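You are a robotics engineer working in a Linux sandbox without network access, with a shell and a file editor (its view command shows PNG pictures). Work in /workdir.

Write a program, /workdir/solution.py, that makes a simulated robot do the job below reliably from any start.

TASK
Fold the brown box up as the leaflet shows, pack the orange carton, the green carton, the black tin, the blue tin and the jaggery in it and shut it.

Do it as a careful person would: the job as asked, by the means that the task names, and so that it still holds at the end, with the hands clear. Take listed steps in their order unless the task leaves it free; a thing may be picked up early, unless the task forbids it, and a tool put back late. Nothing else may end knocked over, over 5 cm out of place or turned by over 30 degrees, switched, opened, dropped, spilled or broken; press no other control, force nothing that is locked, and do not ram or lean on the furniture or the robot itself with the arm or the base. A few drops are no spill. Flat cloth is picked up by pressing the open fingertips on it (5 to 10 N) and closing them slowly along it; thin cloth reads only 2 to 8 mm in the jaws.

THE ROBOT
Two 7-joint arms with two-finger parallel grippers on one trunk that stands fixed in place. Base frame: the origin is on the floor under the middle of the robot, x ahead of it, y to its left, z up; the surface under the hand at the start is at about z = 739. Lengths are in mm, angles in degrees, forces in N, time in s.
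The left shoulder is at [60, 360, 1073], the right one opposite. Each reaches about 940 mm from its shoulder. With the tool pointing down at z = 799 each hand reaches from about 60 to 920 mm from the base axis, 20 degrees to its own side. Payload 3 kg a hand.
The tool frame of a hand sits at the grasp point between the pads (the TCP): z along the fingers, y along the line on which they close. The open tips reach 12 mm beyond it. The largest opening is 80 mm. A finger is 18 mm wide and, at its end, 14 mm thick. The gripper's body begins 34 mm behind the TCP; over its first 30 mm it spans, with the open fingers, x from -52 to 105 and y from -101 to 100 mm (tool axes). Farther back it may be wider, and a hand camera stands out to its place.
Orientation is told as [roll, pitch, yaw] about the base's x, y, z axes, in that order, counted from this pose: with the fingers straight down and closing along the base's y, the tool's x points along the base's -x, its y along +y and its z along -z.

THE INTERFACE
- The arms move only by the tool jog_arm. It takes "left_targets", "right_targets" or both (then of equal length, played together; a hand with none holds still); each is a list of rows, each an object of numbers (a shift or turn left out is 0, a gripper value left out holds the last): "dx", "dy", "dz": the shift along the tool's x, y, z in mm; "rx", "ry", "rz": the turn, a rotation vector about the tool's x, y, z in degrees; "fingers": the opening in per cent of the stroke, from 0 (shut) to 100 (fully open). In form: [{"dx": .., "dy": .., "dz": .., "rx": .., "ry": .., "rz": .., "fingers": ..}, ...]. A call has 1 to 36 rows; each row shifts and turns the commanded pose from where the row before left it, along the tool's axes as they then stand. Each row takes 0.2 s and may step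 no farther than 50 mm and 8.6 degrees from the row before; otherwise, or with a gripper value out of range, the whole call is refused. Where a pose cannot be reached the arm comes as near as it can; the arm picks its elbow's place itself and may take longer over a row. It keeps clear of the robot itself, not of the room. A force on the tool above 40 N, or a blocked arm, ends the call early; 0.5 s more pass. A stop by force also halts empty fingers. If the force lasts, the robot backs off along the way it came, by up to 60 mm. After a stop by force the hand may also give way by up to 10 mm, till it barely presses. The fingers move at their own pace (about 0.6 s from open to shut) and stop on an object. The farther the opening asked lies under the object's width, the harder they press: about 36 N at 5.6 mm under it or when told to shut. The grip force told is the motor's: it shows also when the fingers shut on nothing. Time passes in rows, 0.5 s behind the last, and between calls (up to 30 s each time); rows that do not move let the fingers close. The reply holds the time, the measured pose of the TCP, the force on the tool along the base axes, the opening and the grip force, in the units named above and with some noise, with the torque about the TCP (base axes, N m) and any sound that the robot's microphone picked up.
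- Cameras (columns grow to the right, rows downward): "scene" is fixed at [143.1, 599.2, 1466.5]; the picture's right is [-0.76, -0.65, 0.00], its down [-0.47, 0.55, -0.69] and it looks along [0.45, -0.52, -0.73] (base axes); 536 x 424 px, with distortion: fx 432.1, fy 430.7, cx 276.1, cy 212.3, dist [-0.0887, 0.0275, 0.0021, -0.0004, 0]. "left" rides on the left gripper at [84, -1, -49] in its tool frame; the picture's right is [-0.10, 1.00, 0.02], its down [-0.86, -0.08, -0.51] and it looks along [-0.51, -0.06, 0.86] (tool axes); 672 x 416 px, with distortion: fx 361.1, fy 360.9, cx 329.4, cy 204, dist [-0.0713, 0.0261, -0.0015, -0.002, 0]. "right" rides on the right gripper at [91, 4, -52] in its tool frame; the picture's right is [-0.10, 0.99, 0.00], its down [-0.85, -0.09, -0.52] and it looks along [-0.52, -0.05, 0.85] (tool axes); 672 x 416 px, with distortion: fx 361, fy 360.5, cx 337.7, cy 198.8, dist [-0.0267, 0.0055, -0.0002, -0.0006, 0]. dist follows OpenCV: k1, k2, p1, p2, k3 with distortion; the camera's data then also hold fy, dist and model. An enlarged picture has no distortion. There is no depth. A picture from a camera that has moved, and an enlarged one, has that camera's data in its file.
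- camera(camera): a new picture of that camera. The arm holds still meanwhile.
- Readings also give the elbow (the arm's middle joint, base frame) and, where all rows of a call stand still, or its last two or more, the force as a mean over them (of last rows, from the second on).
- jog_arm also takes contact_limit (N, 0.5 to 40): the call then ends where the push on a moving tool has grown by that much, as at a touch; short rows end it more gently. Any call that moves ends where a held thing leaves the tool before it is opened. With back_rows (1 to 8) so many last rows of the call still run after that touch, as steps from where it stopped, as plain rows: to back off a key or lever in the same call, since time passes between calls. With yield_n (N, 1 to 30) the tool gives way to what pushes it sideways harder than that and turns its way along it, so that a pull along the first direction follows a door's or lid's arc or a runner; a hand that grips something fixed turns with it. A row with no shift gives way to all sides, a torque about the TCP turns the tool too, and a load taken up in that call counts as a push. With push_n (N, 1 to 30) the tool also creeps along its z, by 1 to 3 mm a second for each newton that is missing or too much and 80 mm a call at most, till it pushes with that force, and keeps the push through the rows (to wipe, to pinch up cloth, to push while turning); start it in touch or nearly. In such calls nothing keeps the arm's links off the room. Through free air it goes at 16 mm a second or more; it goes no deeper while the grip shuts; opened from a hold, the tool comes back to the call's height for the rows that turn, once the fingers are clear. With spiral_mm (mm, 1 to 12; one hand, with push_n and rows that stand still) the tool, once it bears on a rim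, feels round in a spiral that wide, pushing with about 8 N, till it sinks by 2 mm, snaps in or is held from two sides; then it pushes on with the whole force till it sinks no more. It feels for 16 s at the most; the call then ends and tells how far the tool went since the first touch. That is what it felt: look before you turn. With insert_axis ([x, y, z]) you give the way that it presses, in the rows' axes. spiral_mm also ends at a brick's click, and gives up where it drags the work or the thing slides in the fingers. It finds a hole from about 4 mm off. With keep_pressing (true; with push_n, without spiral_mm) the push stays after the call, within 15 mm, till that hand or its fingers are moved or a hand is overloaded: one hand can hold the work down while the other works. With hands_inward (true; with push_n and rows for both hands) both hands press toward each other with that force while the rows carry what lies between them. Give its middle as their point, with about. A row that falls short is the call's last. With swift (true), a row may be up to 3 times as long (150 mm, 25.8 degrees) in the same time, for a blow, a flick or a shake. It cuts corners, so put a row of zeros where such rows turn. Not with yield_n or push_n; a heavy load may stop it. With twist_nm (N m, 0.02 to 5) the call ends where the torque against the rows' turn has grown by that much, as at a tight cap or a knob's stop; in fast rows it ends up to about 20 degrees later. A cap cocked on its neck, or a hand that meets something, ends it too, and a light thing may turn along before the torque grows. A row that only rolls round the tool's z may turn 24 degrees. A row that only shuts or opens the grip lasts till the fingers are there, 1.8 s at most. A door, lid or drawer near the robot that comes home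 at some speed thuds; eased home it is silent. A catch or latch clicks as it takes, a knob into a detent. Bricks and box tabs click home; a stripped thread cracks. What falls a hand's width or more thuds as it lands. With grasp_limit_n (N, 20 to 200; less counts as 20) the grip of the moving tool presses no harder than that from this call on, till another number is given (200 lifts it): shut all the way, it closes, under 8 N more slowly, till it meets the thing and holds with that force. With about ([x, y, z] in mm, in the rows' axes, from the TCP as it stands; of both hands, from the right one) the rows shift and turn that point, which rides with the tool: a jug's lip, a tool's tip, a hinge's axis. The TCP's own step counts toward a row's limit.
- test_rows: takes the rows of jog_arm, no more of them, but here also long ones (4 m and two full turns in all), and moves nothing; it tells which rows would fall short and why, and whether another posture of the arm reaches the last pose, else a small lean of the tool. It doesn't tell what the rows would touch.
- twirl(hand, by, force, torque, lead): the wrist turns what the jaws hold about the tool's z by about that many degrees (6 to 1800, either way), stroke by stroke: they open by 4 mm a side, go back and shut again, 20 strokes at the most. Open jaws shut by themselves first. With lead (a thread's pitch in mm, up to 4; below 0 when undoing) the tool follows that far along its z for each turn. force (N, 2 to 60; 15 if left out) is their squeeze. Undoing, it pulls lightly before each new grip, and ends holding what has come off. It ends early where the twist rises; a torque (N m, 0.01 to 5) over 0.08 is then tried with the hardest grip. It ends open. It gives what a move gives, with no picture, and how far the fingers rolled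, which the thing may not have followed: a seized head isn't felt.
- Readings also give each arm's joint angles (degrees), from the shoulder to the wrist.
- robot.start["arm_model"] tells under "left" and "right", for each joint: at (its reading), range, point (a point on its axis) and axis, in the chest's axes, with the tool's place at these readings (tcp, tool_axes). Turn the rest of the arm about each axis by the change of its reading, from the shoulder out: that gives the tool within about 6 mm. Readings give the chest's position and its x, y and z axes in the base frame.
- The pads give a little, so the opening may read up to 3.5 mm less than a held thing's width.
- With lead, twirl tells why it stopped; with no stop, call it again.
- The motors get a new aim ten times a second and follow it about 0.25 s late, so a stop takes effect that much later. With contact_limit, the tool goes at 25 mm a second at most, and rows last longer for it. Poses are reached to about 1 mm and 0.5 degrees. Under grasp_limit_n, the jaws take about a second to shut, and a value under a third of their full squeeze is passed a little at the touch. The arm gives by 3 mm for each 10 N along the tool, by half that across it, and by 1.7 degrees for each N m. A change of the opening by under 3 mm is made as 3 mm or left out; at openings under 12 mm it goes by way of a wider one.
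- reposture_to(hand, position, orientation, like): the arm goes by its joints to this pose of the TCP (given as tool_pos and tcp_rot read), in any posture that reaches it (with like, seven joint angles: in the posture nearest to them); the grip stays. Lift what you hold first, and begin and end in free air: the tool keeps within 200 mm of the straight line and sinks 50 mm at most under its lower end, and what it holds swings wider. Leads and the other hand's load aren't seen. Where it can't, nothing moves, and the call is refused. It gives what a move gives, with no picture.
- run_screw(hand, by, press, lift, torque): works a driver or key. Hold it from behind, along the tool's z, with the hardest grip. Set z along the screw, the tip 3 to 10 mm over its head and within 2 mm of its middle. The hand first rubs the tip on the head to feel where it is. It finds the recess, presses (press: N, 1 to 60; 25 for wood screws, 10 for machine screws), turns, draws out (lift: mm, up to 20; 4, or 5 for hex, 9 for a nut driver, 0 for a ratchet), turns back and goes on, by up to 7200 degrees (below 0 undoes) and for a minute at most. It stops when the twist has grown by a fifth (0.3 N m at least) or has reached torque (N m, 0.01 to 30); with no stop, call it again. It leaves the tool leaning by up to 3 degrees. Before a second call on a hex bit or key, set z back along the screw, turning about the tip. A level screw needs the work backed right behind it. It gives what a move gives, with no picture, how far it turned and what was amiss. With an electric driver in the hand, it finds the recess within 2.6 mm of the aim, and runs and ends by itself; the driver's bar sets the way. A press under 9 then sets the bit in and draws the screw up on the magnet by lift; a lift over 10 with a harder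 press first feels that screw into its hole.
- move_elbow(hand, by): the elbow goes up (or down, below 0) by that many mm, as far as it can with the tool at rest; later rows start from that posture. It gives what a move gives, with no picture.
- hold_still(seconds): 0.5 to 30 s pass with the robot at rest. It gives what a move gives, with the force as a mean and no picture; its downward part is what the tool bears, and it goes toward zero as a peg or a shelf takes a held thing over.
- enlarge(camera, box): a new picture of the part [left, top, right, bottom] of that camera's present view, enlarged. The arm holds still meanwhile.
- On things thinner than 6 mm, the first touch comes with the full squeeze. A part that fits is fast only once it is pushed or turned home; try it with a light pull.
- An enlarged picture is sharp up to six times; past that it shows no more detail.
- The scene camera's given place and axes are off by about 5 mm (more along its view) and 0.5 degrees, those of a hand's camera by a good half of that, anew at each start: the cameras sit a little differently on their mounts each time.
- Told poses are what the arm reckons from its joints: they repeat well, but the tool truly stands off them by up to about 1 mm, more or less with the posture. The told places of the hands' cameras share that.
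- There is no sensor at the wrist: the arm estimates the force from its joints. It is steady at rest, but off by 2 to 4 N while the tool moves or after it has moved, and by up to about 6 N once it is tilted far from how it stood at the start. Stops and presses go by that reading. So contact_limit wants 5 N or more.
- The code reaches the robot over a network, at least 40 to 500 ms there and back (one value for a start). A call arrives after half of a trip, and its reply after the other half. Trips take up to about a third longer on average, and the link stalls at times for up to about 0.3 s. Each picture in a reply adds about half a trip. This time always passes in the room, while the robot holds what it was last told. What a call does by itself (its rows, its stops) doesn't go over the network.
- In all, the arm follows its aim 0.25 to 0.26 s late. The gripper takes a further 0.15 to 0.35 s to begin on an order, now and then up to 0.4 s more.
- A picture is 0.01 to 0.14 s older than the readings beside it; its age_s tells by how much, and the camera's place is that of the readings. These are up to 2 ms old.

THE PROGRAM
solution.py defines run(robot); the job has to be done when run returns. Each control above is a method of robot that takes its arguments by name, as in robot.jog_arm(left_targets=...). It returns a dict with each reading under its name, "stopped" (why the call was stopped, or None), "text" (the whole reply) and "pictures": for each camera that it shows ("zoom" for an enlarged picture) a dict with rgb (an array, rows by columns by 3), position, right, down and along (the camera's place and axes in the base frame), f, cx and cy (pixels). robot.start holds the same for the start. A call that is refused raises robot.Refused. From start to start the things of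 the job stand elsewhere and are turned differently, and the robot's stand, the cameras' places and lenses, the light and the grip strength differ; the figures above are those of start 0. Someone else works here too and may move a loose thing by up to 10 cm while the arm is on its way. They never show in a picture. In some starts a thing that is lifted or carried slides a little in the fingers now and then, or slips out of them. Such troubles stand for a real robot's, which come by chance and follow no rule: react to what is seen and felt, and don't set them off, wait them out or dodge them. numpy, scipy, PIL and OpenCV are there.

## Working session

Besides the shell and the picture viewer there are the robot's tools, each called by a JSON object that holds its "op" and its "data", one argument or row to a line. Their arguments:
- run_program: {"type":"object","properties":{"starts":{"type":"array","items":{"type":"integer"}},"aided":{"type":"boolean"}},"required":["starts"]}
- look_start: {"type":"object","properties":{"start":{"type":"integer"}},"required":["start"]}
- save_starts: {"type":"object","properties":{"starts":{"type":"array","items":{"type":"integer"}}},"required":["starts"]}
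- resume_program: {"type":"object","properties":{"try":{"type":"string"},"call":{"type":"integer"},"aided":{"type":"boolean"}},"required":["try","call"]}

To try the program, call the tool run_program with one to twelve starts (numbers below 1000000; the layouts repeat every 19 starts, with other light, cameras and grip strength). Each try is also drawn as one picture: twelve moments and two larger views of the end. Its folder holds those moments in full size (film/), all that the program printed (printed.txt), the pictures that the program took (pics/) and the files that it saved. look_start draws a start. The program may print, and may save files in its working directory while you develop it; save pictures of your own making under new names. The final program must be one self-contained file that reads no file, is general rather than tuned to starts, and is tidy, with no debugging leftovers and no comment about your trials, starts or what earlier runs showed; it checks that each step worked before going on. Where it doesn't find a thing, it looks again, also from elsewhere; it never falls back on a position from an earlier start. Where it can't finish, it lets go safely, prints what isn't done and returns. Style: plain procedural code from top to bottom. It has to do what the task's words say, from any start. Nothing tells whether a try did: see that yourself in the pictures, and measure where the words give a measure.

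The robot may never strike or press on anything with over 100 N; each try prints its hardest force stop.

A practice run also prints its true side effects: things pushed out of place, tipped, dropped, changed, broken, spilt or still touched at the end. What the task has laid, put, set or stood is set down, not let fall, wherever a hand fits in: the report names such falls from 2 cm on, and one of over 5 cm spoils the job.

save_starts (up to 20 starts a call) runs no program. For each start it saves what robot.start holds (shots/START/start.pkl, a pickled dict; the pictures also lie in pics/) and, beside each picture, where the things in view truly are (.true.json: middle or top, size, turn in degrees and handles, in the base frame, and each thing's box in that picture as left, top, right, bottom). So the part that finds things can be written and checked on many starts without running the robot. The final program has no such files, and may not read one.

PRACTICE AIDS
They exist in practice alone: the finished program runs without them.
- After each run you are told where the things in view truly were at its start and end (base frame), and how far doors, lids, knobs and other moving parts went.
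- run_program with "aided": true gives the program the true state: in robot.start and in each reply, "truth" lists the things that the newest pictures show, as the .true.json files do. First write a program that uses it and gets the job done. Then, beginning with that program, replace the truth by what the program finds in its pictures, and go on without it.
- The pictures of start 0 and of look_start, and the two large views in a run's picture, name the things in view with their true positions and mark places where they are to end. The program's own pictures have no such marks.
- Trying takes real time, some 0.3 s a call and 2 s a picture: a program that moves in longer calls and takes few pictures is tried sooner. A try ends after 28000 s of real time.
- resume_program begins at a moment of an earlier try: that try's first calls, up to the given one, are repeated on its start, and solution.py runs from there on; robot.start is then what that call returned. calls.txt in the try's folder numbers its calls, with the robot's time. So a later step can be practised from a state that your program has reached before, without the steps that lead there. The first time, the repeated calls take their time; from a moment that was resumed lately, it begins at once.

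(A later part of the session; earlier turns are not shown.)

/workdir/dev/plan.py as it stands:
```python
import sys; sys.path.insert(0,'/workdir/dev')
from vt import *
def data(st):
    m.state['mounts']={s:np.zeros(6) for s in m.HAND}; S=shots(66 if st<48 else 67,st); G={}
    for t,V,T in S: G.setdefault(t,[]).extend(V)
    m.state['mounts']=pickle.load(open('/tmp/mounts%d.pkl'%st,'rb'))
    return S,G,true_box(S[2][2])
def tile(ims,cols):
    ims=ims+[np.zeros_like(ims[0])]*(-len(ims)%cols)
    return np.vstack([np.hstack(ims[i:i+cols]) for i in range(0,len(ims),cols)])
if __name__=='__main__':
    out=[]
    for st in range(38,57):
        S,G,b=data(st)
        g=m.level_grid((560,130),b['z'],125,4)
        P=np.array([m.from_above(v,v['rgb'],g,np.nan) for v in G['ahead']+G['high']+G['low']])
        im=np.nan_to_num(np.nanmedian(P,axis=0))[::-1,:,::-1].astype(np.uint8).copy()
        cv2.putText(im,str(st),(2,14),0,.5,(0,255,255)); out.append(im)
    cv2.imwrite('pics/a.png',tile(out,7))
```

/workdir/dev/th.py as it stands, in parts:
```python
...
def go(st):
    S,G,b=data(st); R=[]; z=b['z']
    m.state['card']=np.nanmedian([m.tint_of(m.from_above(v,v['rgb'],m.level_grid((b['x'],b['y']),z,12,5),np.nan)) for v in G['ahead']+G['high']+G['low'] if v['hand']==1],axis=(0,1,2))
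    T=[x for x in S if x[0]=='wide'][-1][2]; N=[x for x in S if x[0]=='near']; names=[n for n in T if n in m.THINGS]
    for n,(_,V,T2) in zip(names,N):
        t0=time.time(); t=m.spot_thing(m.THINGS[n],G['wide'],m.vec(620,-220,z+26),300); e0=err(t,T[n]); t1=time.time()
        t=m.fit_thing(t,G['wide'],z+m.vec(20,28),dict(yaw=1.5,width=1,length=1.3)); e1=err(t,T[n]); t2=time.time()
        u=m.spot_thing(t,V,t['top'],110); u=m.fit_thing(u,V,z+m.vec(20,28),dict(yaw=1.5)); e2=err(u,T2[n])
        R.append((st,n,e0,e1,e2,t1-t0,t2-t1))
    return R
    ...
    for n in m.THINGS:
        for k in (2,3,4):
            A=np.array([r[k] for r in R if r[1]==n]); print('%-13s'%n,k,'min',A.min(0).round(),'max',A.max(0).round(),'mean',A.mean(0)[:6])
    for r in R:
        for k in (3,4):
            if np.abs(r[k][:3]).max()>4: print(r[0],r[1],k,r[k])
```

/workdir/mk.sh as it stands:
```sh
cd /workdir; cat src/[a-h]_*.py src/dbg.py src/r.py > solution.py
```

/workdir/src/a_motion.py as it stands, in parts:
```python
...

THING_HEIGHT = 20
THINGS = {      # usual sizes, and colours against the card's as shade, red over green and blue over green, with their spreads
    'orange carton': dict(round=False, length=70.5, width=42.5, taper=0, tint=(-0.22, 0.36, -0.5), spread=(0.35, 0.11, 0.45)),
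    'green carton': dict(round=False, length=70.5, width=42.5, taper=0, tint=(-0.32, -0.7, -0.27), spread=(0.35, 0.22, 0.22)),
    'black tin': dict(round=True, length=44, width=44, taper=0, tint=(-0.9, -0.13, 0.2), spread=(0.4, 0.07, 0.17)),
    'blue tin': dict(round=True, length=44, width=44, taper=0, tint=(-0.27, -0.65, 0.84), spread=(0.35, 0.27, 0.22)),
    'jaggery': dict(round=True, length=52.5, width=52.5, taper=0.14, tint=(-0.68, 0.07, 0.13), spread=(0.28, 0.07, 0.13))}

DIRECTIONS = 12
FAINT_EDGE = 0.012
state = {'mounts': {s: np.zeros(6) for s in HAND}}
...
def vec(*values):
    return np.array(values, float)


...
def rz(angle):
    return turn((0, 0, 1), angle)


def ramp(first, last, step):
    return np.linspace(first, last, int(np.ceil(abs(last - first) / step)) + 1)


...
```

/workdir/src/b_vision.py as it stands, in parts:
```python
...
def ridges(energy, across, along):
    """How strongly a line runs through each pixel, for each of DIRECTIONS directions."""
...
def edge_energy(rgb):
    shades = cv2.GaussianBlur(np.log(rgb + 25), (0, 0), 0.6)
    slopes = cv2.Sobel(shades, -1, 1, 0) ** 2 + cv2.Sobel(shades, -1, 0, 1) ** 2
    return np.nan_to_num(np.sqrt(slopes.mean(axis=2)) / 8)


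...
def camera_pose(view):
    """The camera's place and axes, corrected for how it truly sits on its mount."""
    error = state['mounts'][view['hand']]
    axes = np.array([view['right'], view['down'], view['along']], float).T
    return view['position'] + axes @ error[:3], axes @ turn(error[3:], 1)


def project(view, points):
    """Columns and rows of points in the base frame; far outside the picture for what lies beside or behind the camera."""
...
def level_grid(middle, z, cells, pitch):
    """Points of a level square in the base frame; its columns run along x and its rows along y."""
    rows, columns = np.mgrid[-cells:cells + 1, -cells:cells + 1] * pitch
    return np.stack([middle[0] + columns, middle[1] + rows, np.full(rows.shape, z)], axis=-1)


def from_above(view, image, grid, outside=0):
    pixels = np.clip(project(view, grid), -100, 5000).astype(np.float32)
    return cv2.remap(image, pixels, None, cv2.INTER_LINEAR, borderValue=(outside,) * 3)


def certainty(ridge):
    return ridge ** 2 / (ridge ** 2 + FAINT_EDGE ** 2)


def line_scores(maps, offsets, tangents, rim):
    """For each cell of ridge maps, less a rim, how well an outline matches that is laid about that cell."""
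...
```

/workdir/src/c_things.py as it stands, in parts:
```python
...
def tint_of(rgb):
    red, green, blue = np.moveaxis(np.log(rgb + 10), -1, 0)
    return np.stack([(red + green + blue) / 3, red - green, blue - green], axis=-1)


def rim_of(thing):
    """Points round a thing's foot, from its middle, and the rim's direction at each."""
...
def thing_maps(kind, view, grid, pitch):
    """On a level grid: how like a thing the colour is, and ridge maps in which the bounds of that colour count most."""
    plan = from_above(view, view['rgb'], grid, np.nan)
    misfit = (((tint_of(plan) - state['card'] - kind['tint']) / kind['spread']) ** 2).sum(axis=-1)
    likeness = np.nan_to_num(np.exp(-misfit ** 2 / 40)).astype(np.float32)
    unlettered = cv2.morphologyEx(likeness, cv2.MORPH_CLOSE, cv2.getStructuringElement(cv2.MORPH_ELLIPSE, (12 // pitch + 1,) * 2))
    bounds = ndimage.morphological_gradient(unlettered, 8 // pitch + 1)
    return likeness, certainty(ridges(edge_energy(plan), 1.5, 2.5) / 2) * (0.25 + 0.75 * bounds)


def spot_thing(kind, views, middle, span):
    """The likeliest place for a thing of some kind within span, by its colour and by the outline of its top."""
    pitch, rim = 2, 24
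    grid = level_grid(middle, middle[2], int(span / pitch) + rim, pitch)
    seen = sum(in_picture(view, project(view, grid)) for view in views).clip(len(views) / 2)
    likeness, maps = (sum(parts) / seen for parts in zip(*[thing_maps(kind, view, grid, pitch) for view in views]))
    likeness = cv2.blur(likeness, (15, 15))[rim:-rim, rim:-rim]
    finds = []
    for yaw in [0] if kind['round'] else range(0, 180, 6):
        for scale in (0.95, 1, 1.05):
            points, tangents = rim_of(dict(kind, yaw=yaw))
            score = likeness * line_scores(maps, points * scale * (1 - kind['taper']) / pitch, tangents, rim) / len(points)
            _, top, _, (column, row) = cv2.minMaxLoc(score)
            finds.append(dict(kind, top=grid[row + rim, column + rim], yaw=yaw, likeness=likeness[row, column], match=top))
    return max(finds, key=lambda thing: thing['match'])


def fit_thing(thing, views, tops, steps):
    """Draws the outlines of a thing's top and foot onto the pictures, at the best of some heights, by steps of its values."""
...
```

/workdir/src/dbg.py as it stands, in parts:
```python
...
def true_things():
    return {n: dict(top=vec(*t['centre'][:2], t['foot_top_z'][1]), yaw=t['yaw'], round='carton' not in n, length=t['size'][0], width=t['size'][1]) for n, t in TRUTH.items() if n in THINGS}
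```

```bash
cd /workdir && python - <<'E'
p='src/c_things.py'; s=open(p).read()
a=s.index("    misfit = "); b=s.index("def spot_thing")
s=s[:a]+'''    misfit = np.fmin(np.linalg.norm((tint_of(plan) - state['card'] - kind['tint']) / kind['spread'], axis=-1), 3.5).astype(np.float32)
    unlettered = cv2.morphologyEx(misfit, cv2.MORPH_OPEN, cv2.getStructuringElement(cv2.MORPH_ELLIPSE, (12 // pitch + 1,) * 2))
    bounds = np.clip(ndimage.morphological_gradient(unlettered, 8 // pitch + 1), 0.25, 1)
    return np.exp(-misfit ** 4 / 30), certainty(ridges(edge_energy(plan), 1.5, 2.5) / 2) * bounds


'''+s[b:]
open(p,'w').write(s)
p='dev/th.py'; s=open(p).read()
s=s.replace("    for n,(_,V,T2) in zip(names,N):","    mid=np.median([m.spot_thing(k,G['wide'],m.vec(620,-220,z+26),300)['top'] for k in m.THINGS.values()],axis=0)\n    for n,(_,V,T2),C in zip(names,N,G['close']):")
s=s.replace("t=m.spot_thing(m.THINGS[n],G['wide'],m.vec(620,-220,z+26),300)","t=m.spot_thing(m.THINGS[n],G['wide'],mid,190)")
s=s.replace("t=m.fit_thing(t,G['wide'],z+m.vec(20,28),","t=m.fit_thing(m.spot_thing(t,[C],t['top'],110),[C],[z+28],")
s=s.replace("u=m.fit_thing(u,V,z+m.vec(20,28),dict(yaw=1.5))","u=m.fit_thing(u,V+[C]*int(np.linalg.norm(u['top']-t['top'])<15),z+m.vec(20,28),dict(yaw=1.5,width=1,length=1.3))")
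s=s.replace("for k in (3,4):","for k in (2,3,4):").replace(".max()>4:",".max()>(4 if k>2 else 8):")
open(p,'w').write(s)
E
sh mk.sh; OMP_NUM_THREADS=1 python -W ignore dev/th.py 2>&1 | tail -42
```

```text
time [0.2 0.1]
orange carton 2 min [-13. -15.  -4. -90.  -2.  -4.  41.  21.] max [ 3.  2.  0.  3.  2.  4. 78. 44.] mean [-1.7 -0.6 -2.  -5.   0.1 -0.1]
orange carton 3 min [ -2.  -3.  -2.  -2.  -2. -10.  36.  44.] max [ 4.  1.  2.  2.  0.  1. 71. 84.] mean [ 0.7 -0.4  0.  -0.1 -0.7 -2.3]
orange carton 4 min [ -2.  -3.  -8.  -2.  -2. -11.  51.  41.] max [ 4.  9.  2. 16.  2.  5. 75. 88.] mean [ 0.1  0.  -0.4  0.9 -0.7 -1.4]
green carton  2 min [-10.  -5.  -4.  -3.  -2.  -4.  61.  33.] max [ 3.  2.  0.  3.  2.  4. 85. 55.] mean [-1.4 -0.2 -2.   0.2  0.1 -0.1]
green carton  3 min [ -2.  -3.  -2.  -1.  -0. -10.  49.  45.] max [ 3.  2.  2.  3.  0.  1. 75. 82.] mean [ 0.4  0.3  0.   0.2 -0.3 -2.3]
green carton  4 min [ -3.  -2.  -8.  -1.  -2. -12.  66.  59.] max [ 3.  3.  2.  1.  4.  1. 80. 84.] mean [-0.2  0.4 -0.8  0.1 -0.3 -1.5]
black tin     2 min [-5. -3. -4.  0. -2.  0. 78. 37.] max [ 1.  2. -0.  0.  4.  0. 94. 71.] mean [-0.5  0.3 -1.9  0.   2.3  0. ]
black tin     3 min [-2. -2. -2.  0. -2.  0. 58. 72.] max [ 1.  1.  2.  0.  1.  0. 87. 84.] mean [-0.5 -0.3  0.1  0.  -0.4  0. ]
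black tin     4 min [-3. -2. -2.  0. -2.  0. 80. 64.] max [ 1.  2.  2.  0.  1.  0. 94. 78.] mean [-0.9 -0.4  0.1  0.  -0.3  0. ]
blue tin      2 min [-3. -2. -4.  0. -2.  0. 72. 49.] max [ 3.  2. -0.  0.  4.  0. 88. 67.] mean [-0.3 -0.1 -1.9  0.   2.3  0. ]
blue tin      3 min [-3. -2. -2.  0. -2.  0. 56. 72.] max [ 1.  1.  2.  0.  1.  0. 85. 81.] mean [-0.5 -0.4  0.1  0.  -0.3  0. ]
blue tin      4 min [-3. -2. -2.  0. -1.  0. 63. 71.] max [ 1.  1.  2.  0.  1.  0. 87. 80.] mean [-0.8 -0.3  0.1  0.  -0.3  0. ]
jaggery       2 min [-6. -4. -4.  0. -2.  0. 94. 44.] max [  1.   3.  -0.   0.   4.   0. 100.  74.] mean [-2.6 -0.7 -2.3  0.   0.7  0. ]
jaggery       3 min [-5. -2. -2.  0. -2.  0. 95. 48.] max [  1.   2.   2.   0.   8.   0. 100.  70.] mean [-0.9 -0.3 -0.3  0.   3.3  0. ]
jaggery       4 min [-48.  -2. -10.   0.  -4.   0.  87.  29.] max [ 8. 59.  0.  0. 10.  0. 99. 58.] mean [-2.5  2.8 -4.1  0.   4.4  0. ]
39 orange carton 2 [-11.   -5.   -1.5  -2.   -1.5  -3.5  70.8  33.1]
39 jaggery 4 [ 0.  -1.  -7.5  0.  10.5  0.  99.  53.1]
40 jaggery 4 [-5.   1.  -1.5  0.   6.5  0.  98.2 53.3]
41 jaggery 4 [ 4.   0.  -7.5  0.   4.5  0.  89.9 37.4]
42 jaggery 4 [-6.   0.  -0.5  0.   5.5  0.  95.9 48.3]
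45 green carton 4 [ 1.   3.  -8.5 -1.   1.5 -0.7 71.6 62.4]
45 jaggery 4 [ 4.   0.  -8.5  0.   2.5  0.  87.3 51.3]
46 orange carton 2 [-11.    0.   -2.5   3.   -2.5  -4.5  58.5  30.8]
46 green carton 2 [-10.    2.   -2.5  -3.   -2.5  -4.5  70.6  32.6]
46 jaggery 4 [ 0.   0.  -8.5  0.   9.5  0.  96.7 53.8]
47 jaggery 4 [ 4.   0.  -8.5  0.   2.5  0.  98.8 49.1]
48 jaggery 3 [-5.   1.   1.5  0.   6.5  0.  99.6 66.4]
48 jaggery 4 [-2.   1.  -6.5  0.  10.5  0.  97.4 58.1]
49 green carton 4 [ 1.  -1.  -6.5  0.5  3.5 -4.5 70.3 72.7]
49 jaggery 4 [ 8.   0.  -9.5  0.   3.5  0.  93.8 40.7]
51 orange carton 2 [-13.  -15.   -2.5 -90.   -1.5  -2.5  78.   30.2]
52 orange carton 4 [-1.   9.  -1.5 16.  -0.5 -5.7 75.1 41.4]
53 jaggery 4 [ 3.  -1.  -6.5  0.   2.5  0.  95.2 51.3]
54 orange carton 4 [ 3.   0.  -7.5  1.   2.5  4.8 53.6 84.3]
54 jaggery 4 [-6.  -2.  -0.5  0.   4.5  0.  95.6 48.8]
55 jaggery 4 [-48.   59.   -1.5   0.   -4.5   0.   98.4  28.5]
56 jaggery 4 [ 1.  -1.  -6.5  0.   8.5  0.  98.8 54. ]
```

```bash
cd /workdir && cat > /tmp/a.py <<'E'
import sys; sys.path.insert(0,'/workdir/dev')
from plan import *
out=[]
for st,n in ((55,'jaggery'),(39,'jaggery'),(48,'jaggery'),(42,'jaggery'),(52,'orange carton'),(46,'green carton')):
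    S,G,b=data(st); T=[x for x in S if x[0]=='wide'][-1][2]; k=[x for x in T if x in m.THINGS].index(n); T=T[n]
    t=dict(m.THINGS[n],yaw=T['yaw'],length=T['size'][0],width=T['size'][1]); P,_=m.rim_of(t); print(st,T['size'],T['foot_top_z'],b['z'])
    for v in (G['close'][k],G['near'][k]):
        c=m.project(v,m.vec(*T['centre'])); r=70 if v is G['close'][k] else 130; s=200/r
        im=cv2.warpAffine(np.nan_to_num(v['rgb'])[:,:,::-1]*1.7,np.array([[s,0,200-s*c[0]],[0,s,200-s*c[1]]]),(400,400),flags=cv2.INTER_CUBIC).clip(0,255).astype(np.uint8)
        for z,f,col in ((T['foot_top_z'][0],1,(0,255,0)),(T['foot_top_z'][1],1-t['taper'],(0,255,255))):
            for p in (m.project(v,P*f+(*T['centre'][:2],z))-c)*s+200: cv2.circle(im,tuple(map(int,p)),1,col,-1)
        out.append(im)
cv2.imwrite('pics/a.png',tile(out,4))
E
OMP_NUM_THREADS=1 python -W ignore /tmp/a.py
```

```text
55 [51.0, 50.0, 22.0] [752.0, 774.0] 744.5
39 [50.0, 49.0, 20.0] [757.0, 777.0] 749.5
48 [52.0, 50.0, 19.0] [748.0, 767.0] 740.5
42 [56.0, 54.0, 20.0] [758.0, 778.0] 749.5
52 [71.0, 43.0, 21.0] [739.0, 760.0] 730.5
46 [75.0, 45.0, 20.0] [754.0, 774.0] 745.5
```

View /workdir/pics/a.png

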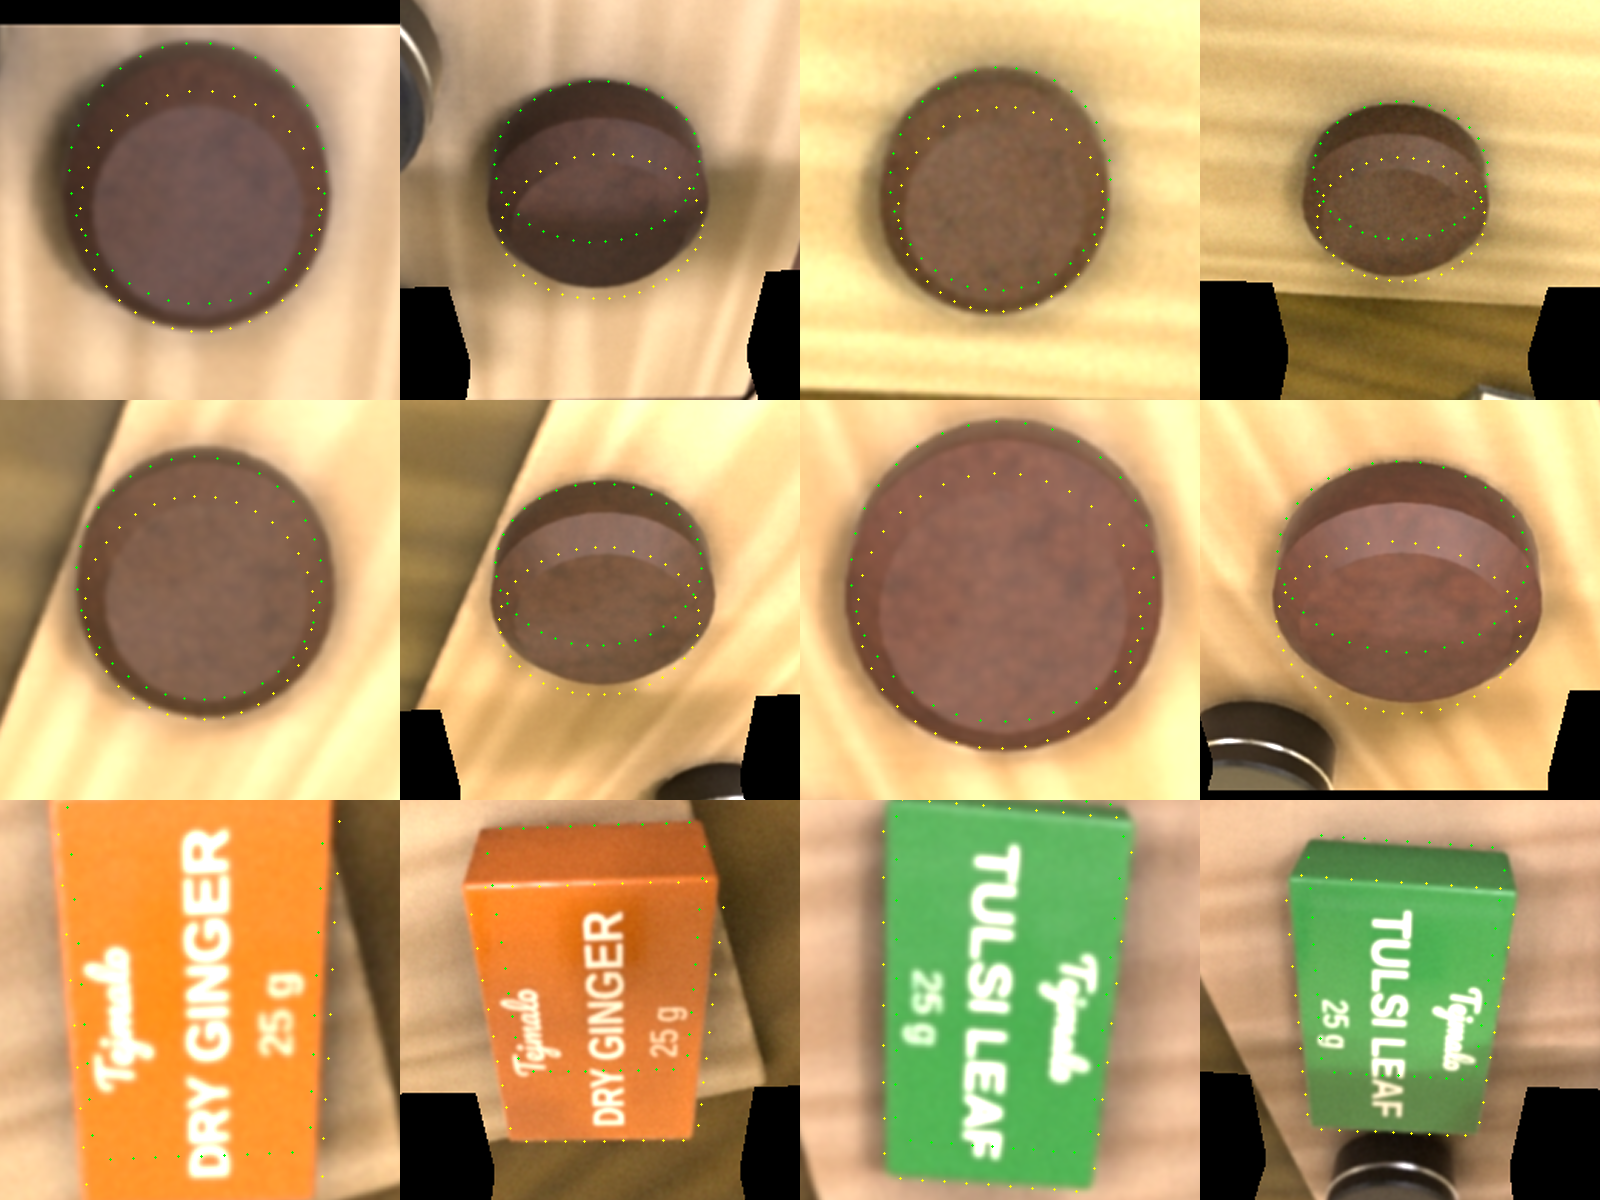

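```bash
cd /workdir && python - <<'E'
p='src/a_motion.py'; s=open(p).read()
a=s.index("THING_HEIGHT"); b=s.index("DIRECTIONS = 12")
s=s[:a]+'''# Usual sizes, and the girth at some heights over the foot.
CARTON = dict(round=False, length=70.5, width=42.5, girths={0: 1, 20: 1})
TIN = dict(round=True, length=44, width=44, girths={0: 1, 20: 1})
LUMP = dict(round=True, length=52.5, width=52.5, girths={0: 1, 12: 1, 20: 0.73})
# Colours against the card's, as shade, red over green and blue over green, with their spreads.
THINGS = {'orange carton': dict(CARTON, tint=(-0.22, 0.36, -0.5), spread=(0.35, 0.11, 0.45)),
          'green carton': dict(CARTON, tint=(-0.32, -0.7, -0.27), spread=(0.35, 0.22, 0.22)),
          'black tin': dict(TIN, tint=(-0.9, -0.13, 0.2), spread=(0.4, 0.07, 0.17)),
          'blue tin': dict(TIN, tint=(-0.27, -0.65, 0.84), spread=(0.35, 0.27, 0.22)),
          'jaggery': dict(LUMP, tint=(-0.68, 0.07, 0.13), spread=(0.28, 0.07, 0.13))}
ON_TABLE, IN_BOX, ON_BOARD = 0, 3, 8                # heights on which a thing may lie

'''+s[b:]
open(p,'w').write(s)
E
cat > src/c_things.py <<'E'
# ---------------------------------------------------------------- the shapes of the things to pack

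def tint_of(rgb):
    red, green, blue = np.moveaxis(np.log(rgb + 10), -1, 0)
    return np.stack([(red + green + blue) / 3, red - green, blue - green], axis=-1)


def silhouette(thing, view, z):
    """A thing's outline as a camera sees it against the level z: points from the thing's middle, and their directions."""
    if thing['round']:
        normals = np.array([rz(angle)[:, 0] for angle in range(0, 360, 10)])
        rim = normals * thing['width'] / 2
    else:
        sides = [(rz(angle), part) for angle in (0, 90, 180, 270) for part in np.linspace(-0.85, 0.85, 9)]
        normals = np.array([axes[:, 0] for axes, _ in sides]) @ rz(-thing['yaw'])
        rim = np.array([axes @ (1, part, 0) for axes, part in sides]) * (thing['length'] / 2, thing['width'] / 2, 0) @ rz(-thing['yaw'])
    eye = camera_pose(view)[0] - (*thing['place'], z)
    rays = np.array([rim * girth + (0, 0, state['origin'][2] + thing['level'] + height - z) for height, girth in thing['girths'].items()]) - eye
    cast = eye - rays * eye[2] / rays[..., 2:]
    return cast[(cast * normals).sum(axis=2).argmax(axis=0), np.arange(len(rim))], normals @ rz(90)


def thing_maps(thing, view, grid, pitch):
    """On a level grid: how like a thing the colour is, and ridge maps in which the bounds of that colour count most."""
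    plan = from_above(view, view['rgb'], grid, np.nan)
    seen = np.isfinite(plan[..., 0])
    misfit = np.fmin(np.linalg.norm((tint_of(plan) - state['card'] - thing['tint']) / thing['spread'], axis=-1), 3.5).astype(np.float32)
    unlettered = cv2.morphologyEx(misfit, cv2.MORPH_OPEN, cv2.getStructuringElement(cv2.MORPH_ELLIPSE, (12 // pitch + 1,) * 2))
    bounds = np.clip(ndimage.morphological_gradient(unlettered, 8 // pitch + 1), 0.4, 1)
    return seen, np.exp(-unlettered ** 4 / 30), np.where(seen, certainty(ridges(edge_energy(plan), 1.5, 2.5) / 2) * bounds, 0.3)


def match_thing(thing, views, span, pitch, choices):
    """The place within span and the choice of its other values at which a thing's outline and colour match best."""
    def placed(shape):
        outlines = [silhouette(shape, view, z) for view in views]
        score = likeness * np.mean([line_scores(ridge, np.clip(points / pitch, -rim, rim), tangents, rim) / len(points)
                                    for ridge, (points, tangents) in zip(maps, outlines)], axis=0)
        _, best, _, (column, row) = cv2.minMaxLoc(score)
        return dict(shape, found_at=grid[row + rim, column + rim, :2], match=best)

    rim, z = 60 // pitch, state['origin'][2] + thing['level'] + 10
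    grid = level_grid(thing['place'], z, span // pitch + rim, pitch)
    seen, likeness, maps = zip(*[thing_maps(thing, view, grid, pitch) for view in views])
    likeness = cv2.blur(sum(likeness) / sum(seen).clip(1), (30 // pitch,) * 2)[rim:-rim, rim:-rim]
    thing = placed(thing)
    for name, values in choices:
        if name in ('width', 'level') or not thing['round']:
            thing = max((placed(dict(thing, **{name: value})) for value in values), key=lambda shape: shape['match'])
    return dict(thing, place=thing['found_at'])


def spot_thing(name, views, place, level, span):
    return match_thing(dict(THINGS[name], name=name, place=place, level=level, yaw=0), views, span, 2, [('yaw', range(0, 180, 6))])


def fit_thing(thing, views, levels):
    sizes = [(size, THINGS[thing['name']][size] * ramp(0.92, 1.08, 0.02)) for size in ('width', 'length')]
    thing = match_thing(thing, views, 14, 1, ([('yaw', thing['yaw'] + ramp(-6, 6, 1))] + sizes + [('level', levels)]) * 2)
    return dict(thing, length=thing['width']) if thing['round'] else thing


E
cat > dev/th.py <<'E'
import sys; sys.path.insert(0,'/workdir/dev')
from plan import *
from multiprocessing import Pool
def err(t,T):
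    return np.r_[t['place']-T['centre'][:2],t['level']-8,0 if t['round'] else (t['yaw']-T['yaw']+90)%180-90,t['width']-T['size'][1],0 if t['round'] else t['length']-T['size'][0],100*t['match']]
def go(st):
    S,G,b=data(st); R=[]; z=b['z']; m.state['origin']=m.vec(b['x'],b['y'],z)
    m.state['card']=np.nanmedian([m.tint_of(m.from_above(v,v['rgb'],m.level_grid((b['x'],b['y']),z,12,5),np.nan)) for v in G['ahead']+G['high']+G['low'] if v['hand']==1],axis=(0,1,2))
    T=[x for x in S if x[0]=='wide'][-1][2]; N=[x for x in S if x[0]=='near']; names=[n for n in T if n in m.THINGS]
    W={n:m.spot_thing(n,G['wide'],(620,-220),8,300) for n in names}; mid=np.median([t['place'] for t in W.values()],axis=0)
    for n,(_,V,T2),C in zip(names,N,G['close']):
        t0=time.time(); t=m.spot_thing(n,G['wide'],mid,8,190); e0=err(t,T[n]); t1=time.time()
        t=m.fit_thing(m.spot_thing(n,[C],t['place'],8,110),[C],[8]); e1=err(t,T[n]); t2=time.time()
        e2=err(m.fit_thing(t,V,[8]),T2[n]); e3=err(m.fit_thing(t,V+[C],[0,8]),T2[n])
        # best false match: the thing painted out
        F=[]
        for v in G['wide']+[C]:
            v=dict(v,rgb=v['rgb'].copy()); P=m.silhouette(dict(t,width=t['width']+8,length=t['length']+8),v,z+18)[0]+(*t['place'],z+18)
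            cv2.fillConvexPoly(v['rgb'],cv2.convexHull(m.project(v,P).astype(np.int32)),(np.nan,)*3); F.append(v)
        f=[m.spot_thing(n,F[:3],mid,8,190)['match'],m.spot_thing(n,F[3:],t['place'],8,110)['match'],m.fit_thing(m.spot_thing(n,F[3:],t['place'],8,110),F[3:],[8])['match']]
        R.append((st,n,e0,e1,e2,e3,err(W[n],T[n]),f,t1-t0,t2-t1))
    return R
if __name__=='__main__':
    with Pool(2) as p: R=sum(p.map(go,range(38,57)),[])
    print('time',np.mean([r[8:] for r in R],axis=0))
    for n in m.THINGS:
        print(n,'false',100*np.max([r[7] for r in R if r[1]==n],axis=0))
        for k in (2,3,4,5):
            A=np.array([r[k] for r in R if r[1]==n and r[:2] not in((49,'jaggery'),(54,'orange carton'))]); print(' ',k,'max',np.abs(A).max(0)[:6].round(),'mean',A.mean(0)[:6],'match',np.sort(A[:,6])[[0,1,-1]].round())
    for r in R:
        for k in (2,3,4,5,6):
            if np.abs(r[k][:3]).max()>(4 if 6>k>2 else 8): print(r[0],r[1],k,r[k])
E
sh mk.sh; OMP_NUM_THREADS=1 python -W ignore dev/th.py 2>&1 | tail -42
```

```text
time [0.2 0.1]
orange carton false [10.9  7.2  7.6]
  2 max [6. 5. 0. 5. 2. 4.] mean [-1.1  0.2  0.  -0.3  0.  -0.3] match [35. 36. 74.]
  3 max [ 4.  2.  0.  1.  1. 10.] mean [ 0.5 -0.3  0.  -0.2 -0.5 -2.4] match [64. 66. 93.]
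  4 max [2. 3. 0. 1. 1. 4.] mean [-0.2 -0.5  0.   0.  -0.5 -1.4] match [62. 70. 92.]
  5 max [2. 3. 0. 1. 1. 4.] mean [-0.2 -0.4  0.  -0.1 -0.5 -1.6] match [62. 64. 85.]
green carton false [5. 1. 1.]
  2 max [ 4.  4.  0. 16.  2.  4.] mean [-0.3  0.   0.  -0.5  0.1 -0.1] match [35. 39. 73.]
  3 max [ 3.  3.  0.  1.  1. 10.] mean [ 0.1  0.3  0.  -0.1 -0.3 -1.8] match [63. 64. 88.]
  4 max [3. 3. 0. 1. 1. 4.] mean [-0.2  0.   0.   0.1 -0.6 -1.2] match [66. 75. 90.]
  5 max [ 3.  3.  0.  1.  1. 10.] mean [ 0.   0.   0.  -0.1 -0.4 -1.7] match [56. 68. 84.]
black tin false [20.7 22.2 31.6]
  2 max [6. 3. 0. 0. 4. 0.] mean [-1.6  0.1  0.   0.   2.3  0. ] match [43. 48. 87.]
  3 max [3. 1. 0. 0. 3. 0.] mean [-0.1 -0.1  0.   0.  -0.6  0. ] match [58. 59. 90.]
  4 max [4. 2. 0. 0. 2. 0.] mean [-1.1 -0.4  0.   0.   0.1  0. ] match [53. 60. 92.]
  5 max [5. 2. 8. 0. 2. 0.] mean [-0.2 -0.3 -0.8  0.   0.1  0. ] match [64. 65. 83.]
blue tin false [1.2 1.  1.5]
  2 max [6. 5. 0. 0. 4. 0.] mean [-1.1 -0.3  0.   0.   2.3  0. ] match [35. 38. 71.]
  3 max [3. 2. 0. 0. 3. 0.] mean [ 0.3 -0.3  0.   0.  -0.7  0. ] match [63. 64. 87.]
  4 max [4. 2. 0. 0. 2. 0.] mean [-0.8 -0.4  0.   0.   0.1  0. ] match [44. 61. 88.]
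  5 max [5. 2. 8. 0. 3. 0.] mean [-0.1 -0.2 -0.8  0.  -0.1  0. ] match [63. 65. 78.]
jaggery false [33.4 40.  36.1]
  2 max [4. 2. 0. 0. 4. 0.] mean [-0.1 -0.2  0.   0.   0.4  0. ] match [66. 67. 95.]
  3 max [2. 2. 0. 0. 1. 0.] mean [ 0.  -0.2  0.   0.   0.2  0. ] match [71. 75. 96.]
  4 max [3. 2. 0. 0. 2. 0.] mean [ 0.3 -0.3  0.   0.   0.3  0. ] match [62. 70. 96.]
  5 max [2. 2. 0. 0. 2. 0.] mean [ 0.2 -0.3  0.   0.   0.4  0. ] match [67. 70. 94.]
41 green carton 6 [-9.  -1.   0.   2.   2.5  3.5 32.5]
45 black tin 5 [ 5.   1.  -8.   0.   0.5  0.  63.7]
45 blue tin 5 [ 4.   0.  -8.   0.   0.5  0.  65.4]
49 jaggery 4 [-5.  10.   0.   0.   0.3  0.  15. ]
49 jaggery 5 [-19.   23.    0.    0.    0.3   0.   33.7]
53 black tin 5 [ 4.  -1.  -8.   0.   2.   0.  68.8]
53 blue tin 5 [ 5.  -1.  -8.   0.   2.   0.  64.6]
54 orange carton 4 [14.   0.   0.   0.  -0.9  1.6 38.2]
54 orange carton 5 [27.  -1.   0.   1.  -0.9  1.6 47.4]
```

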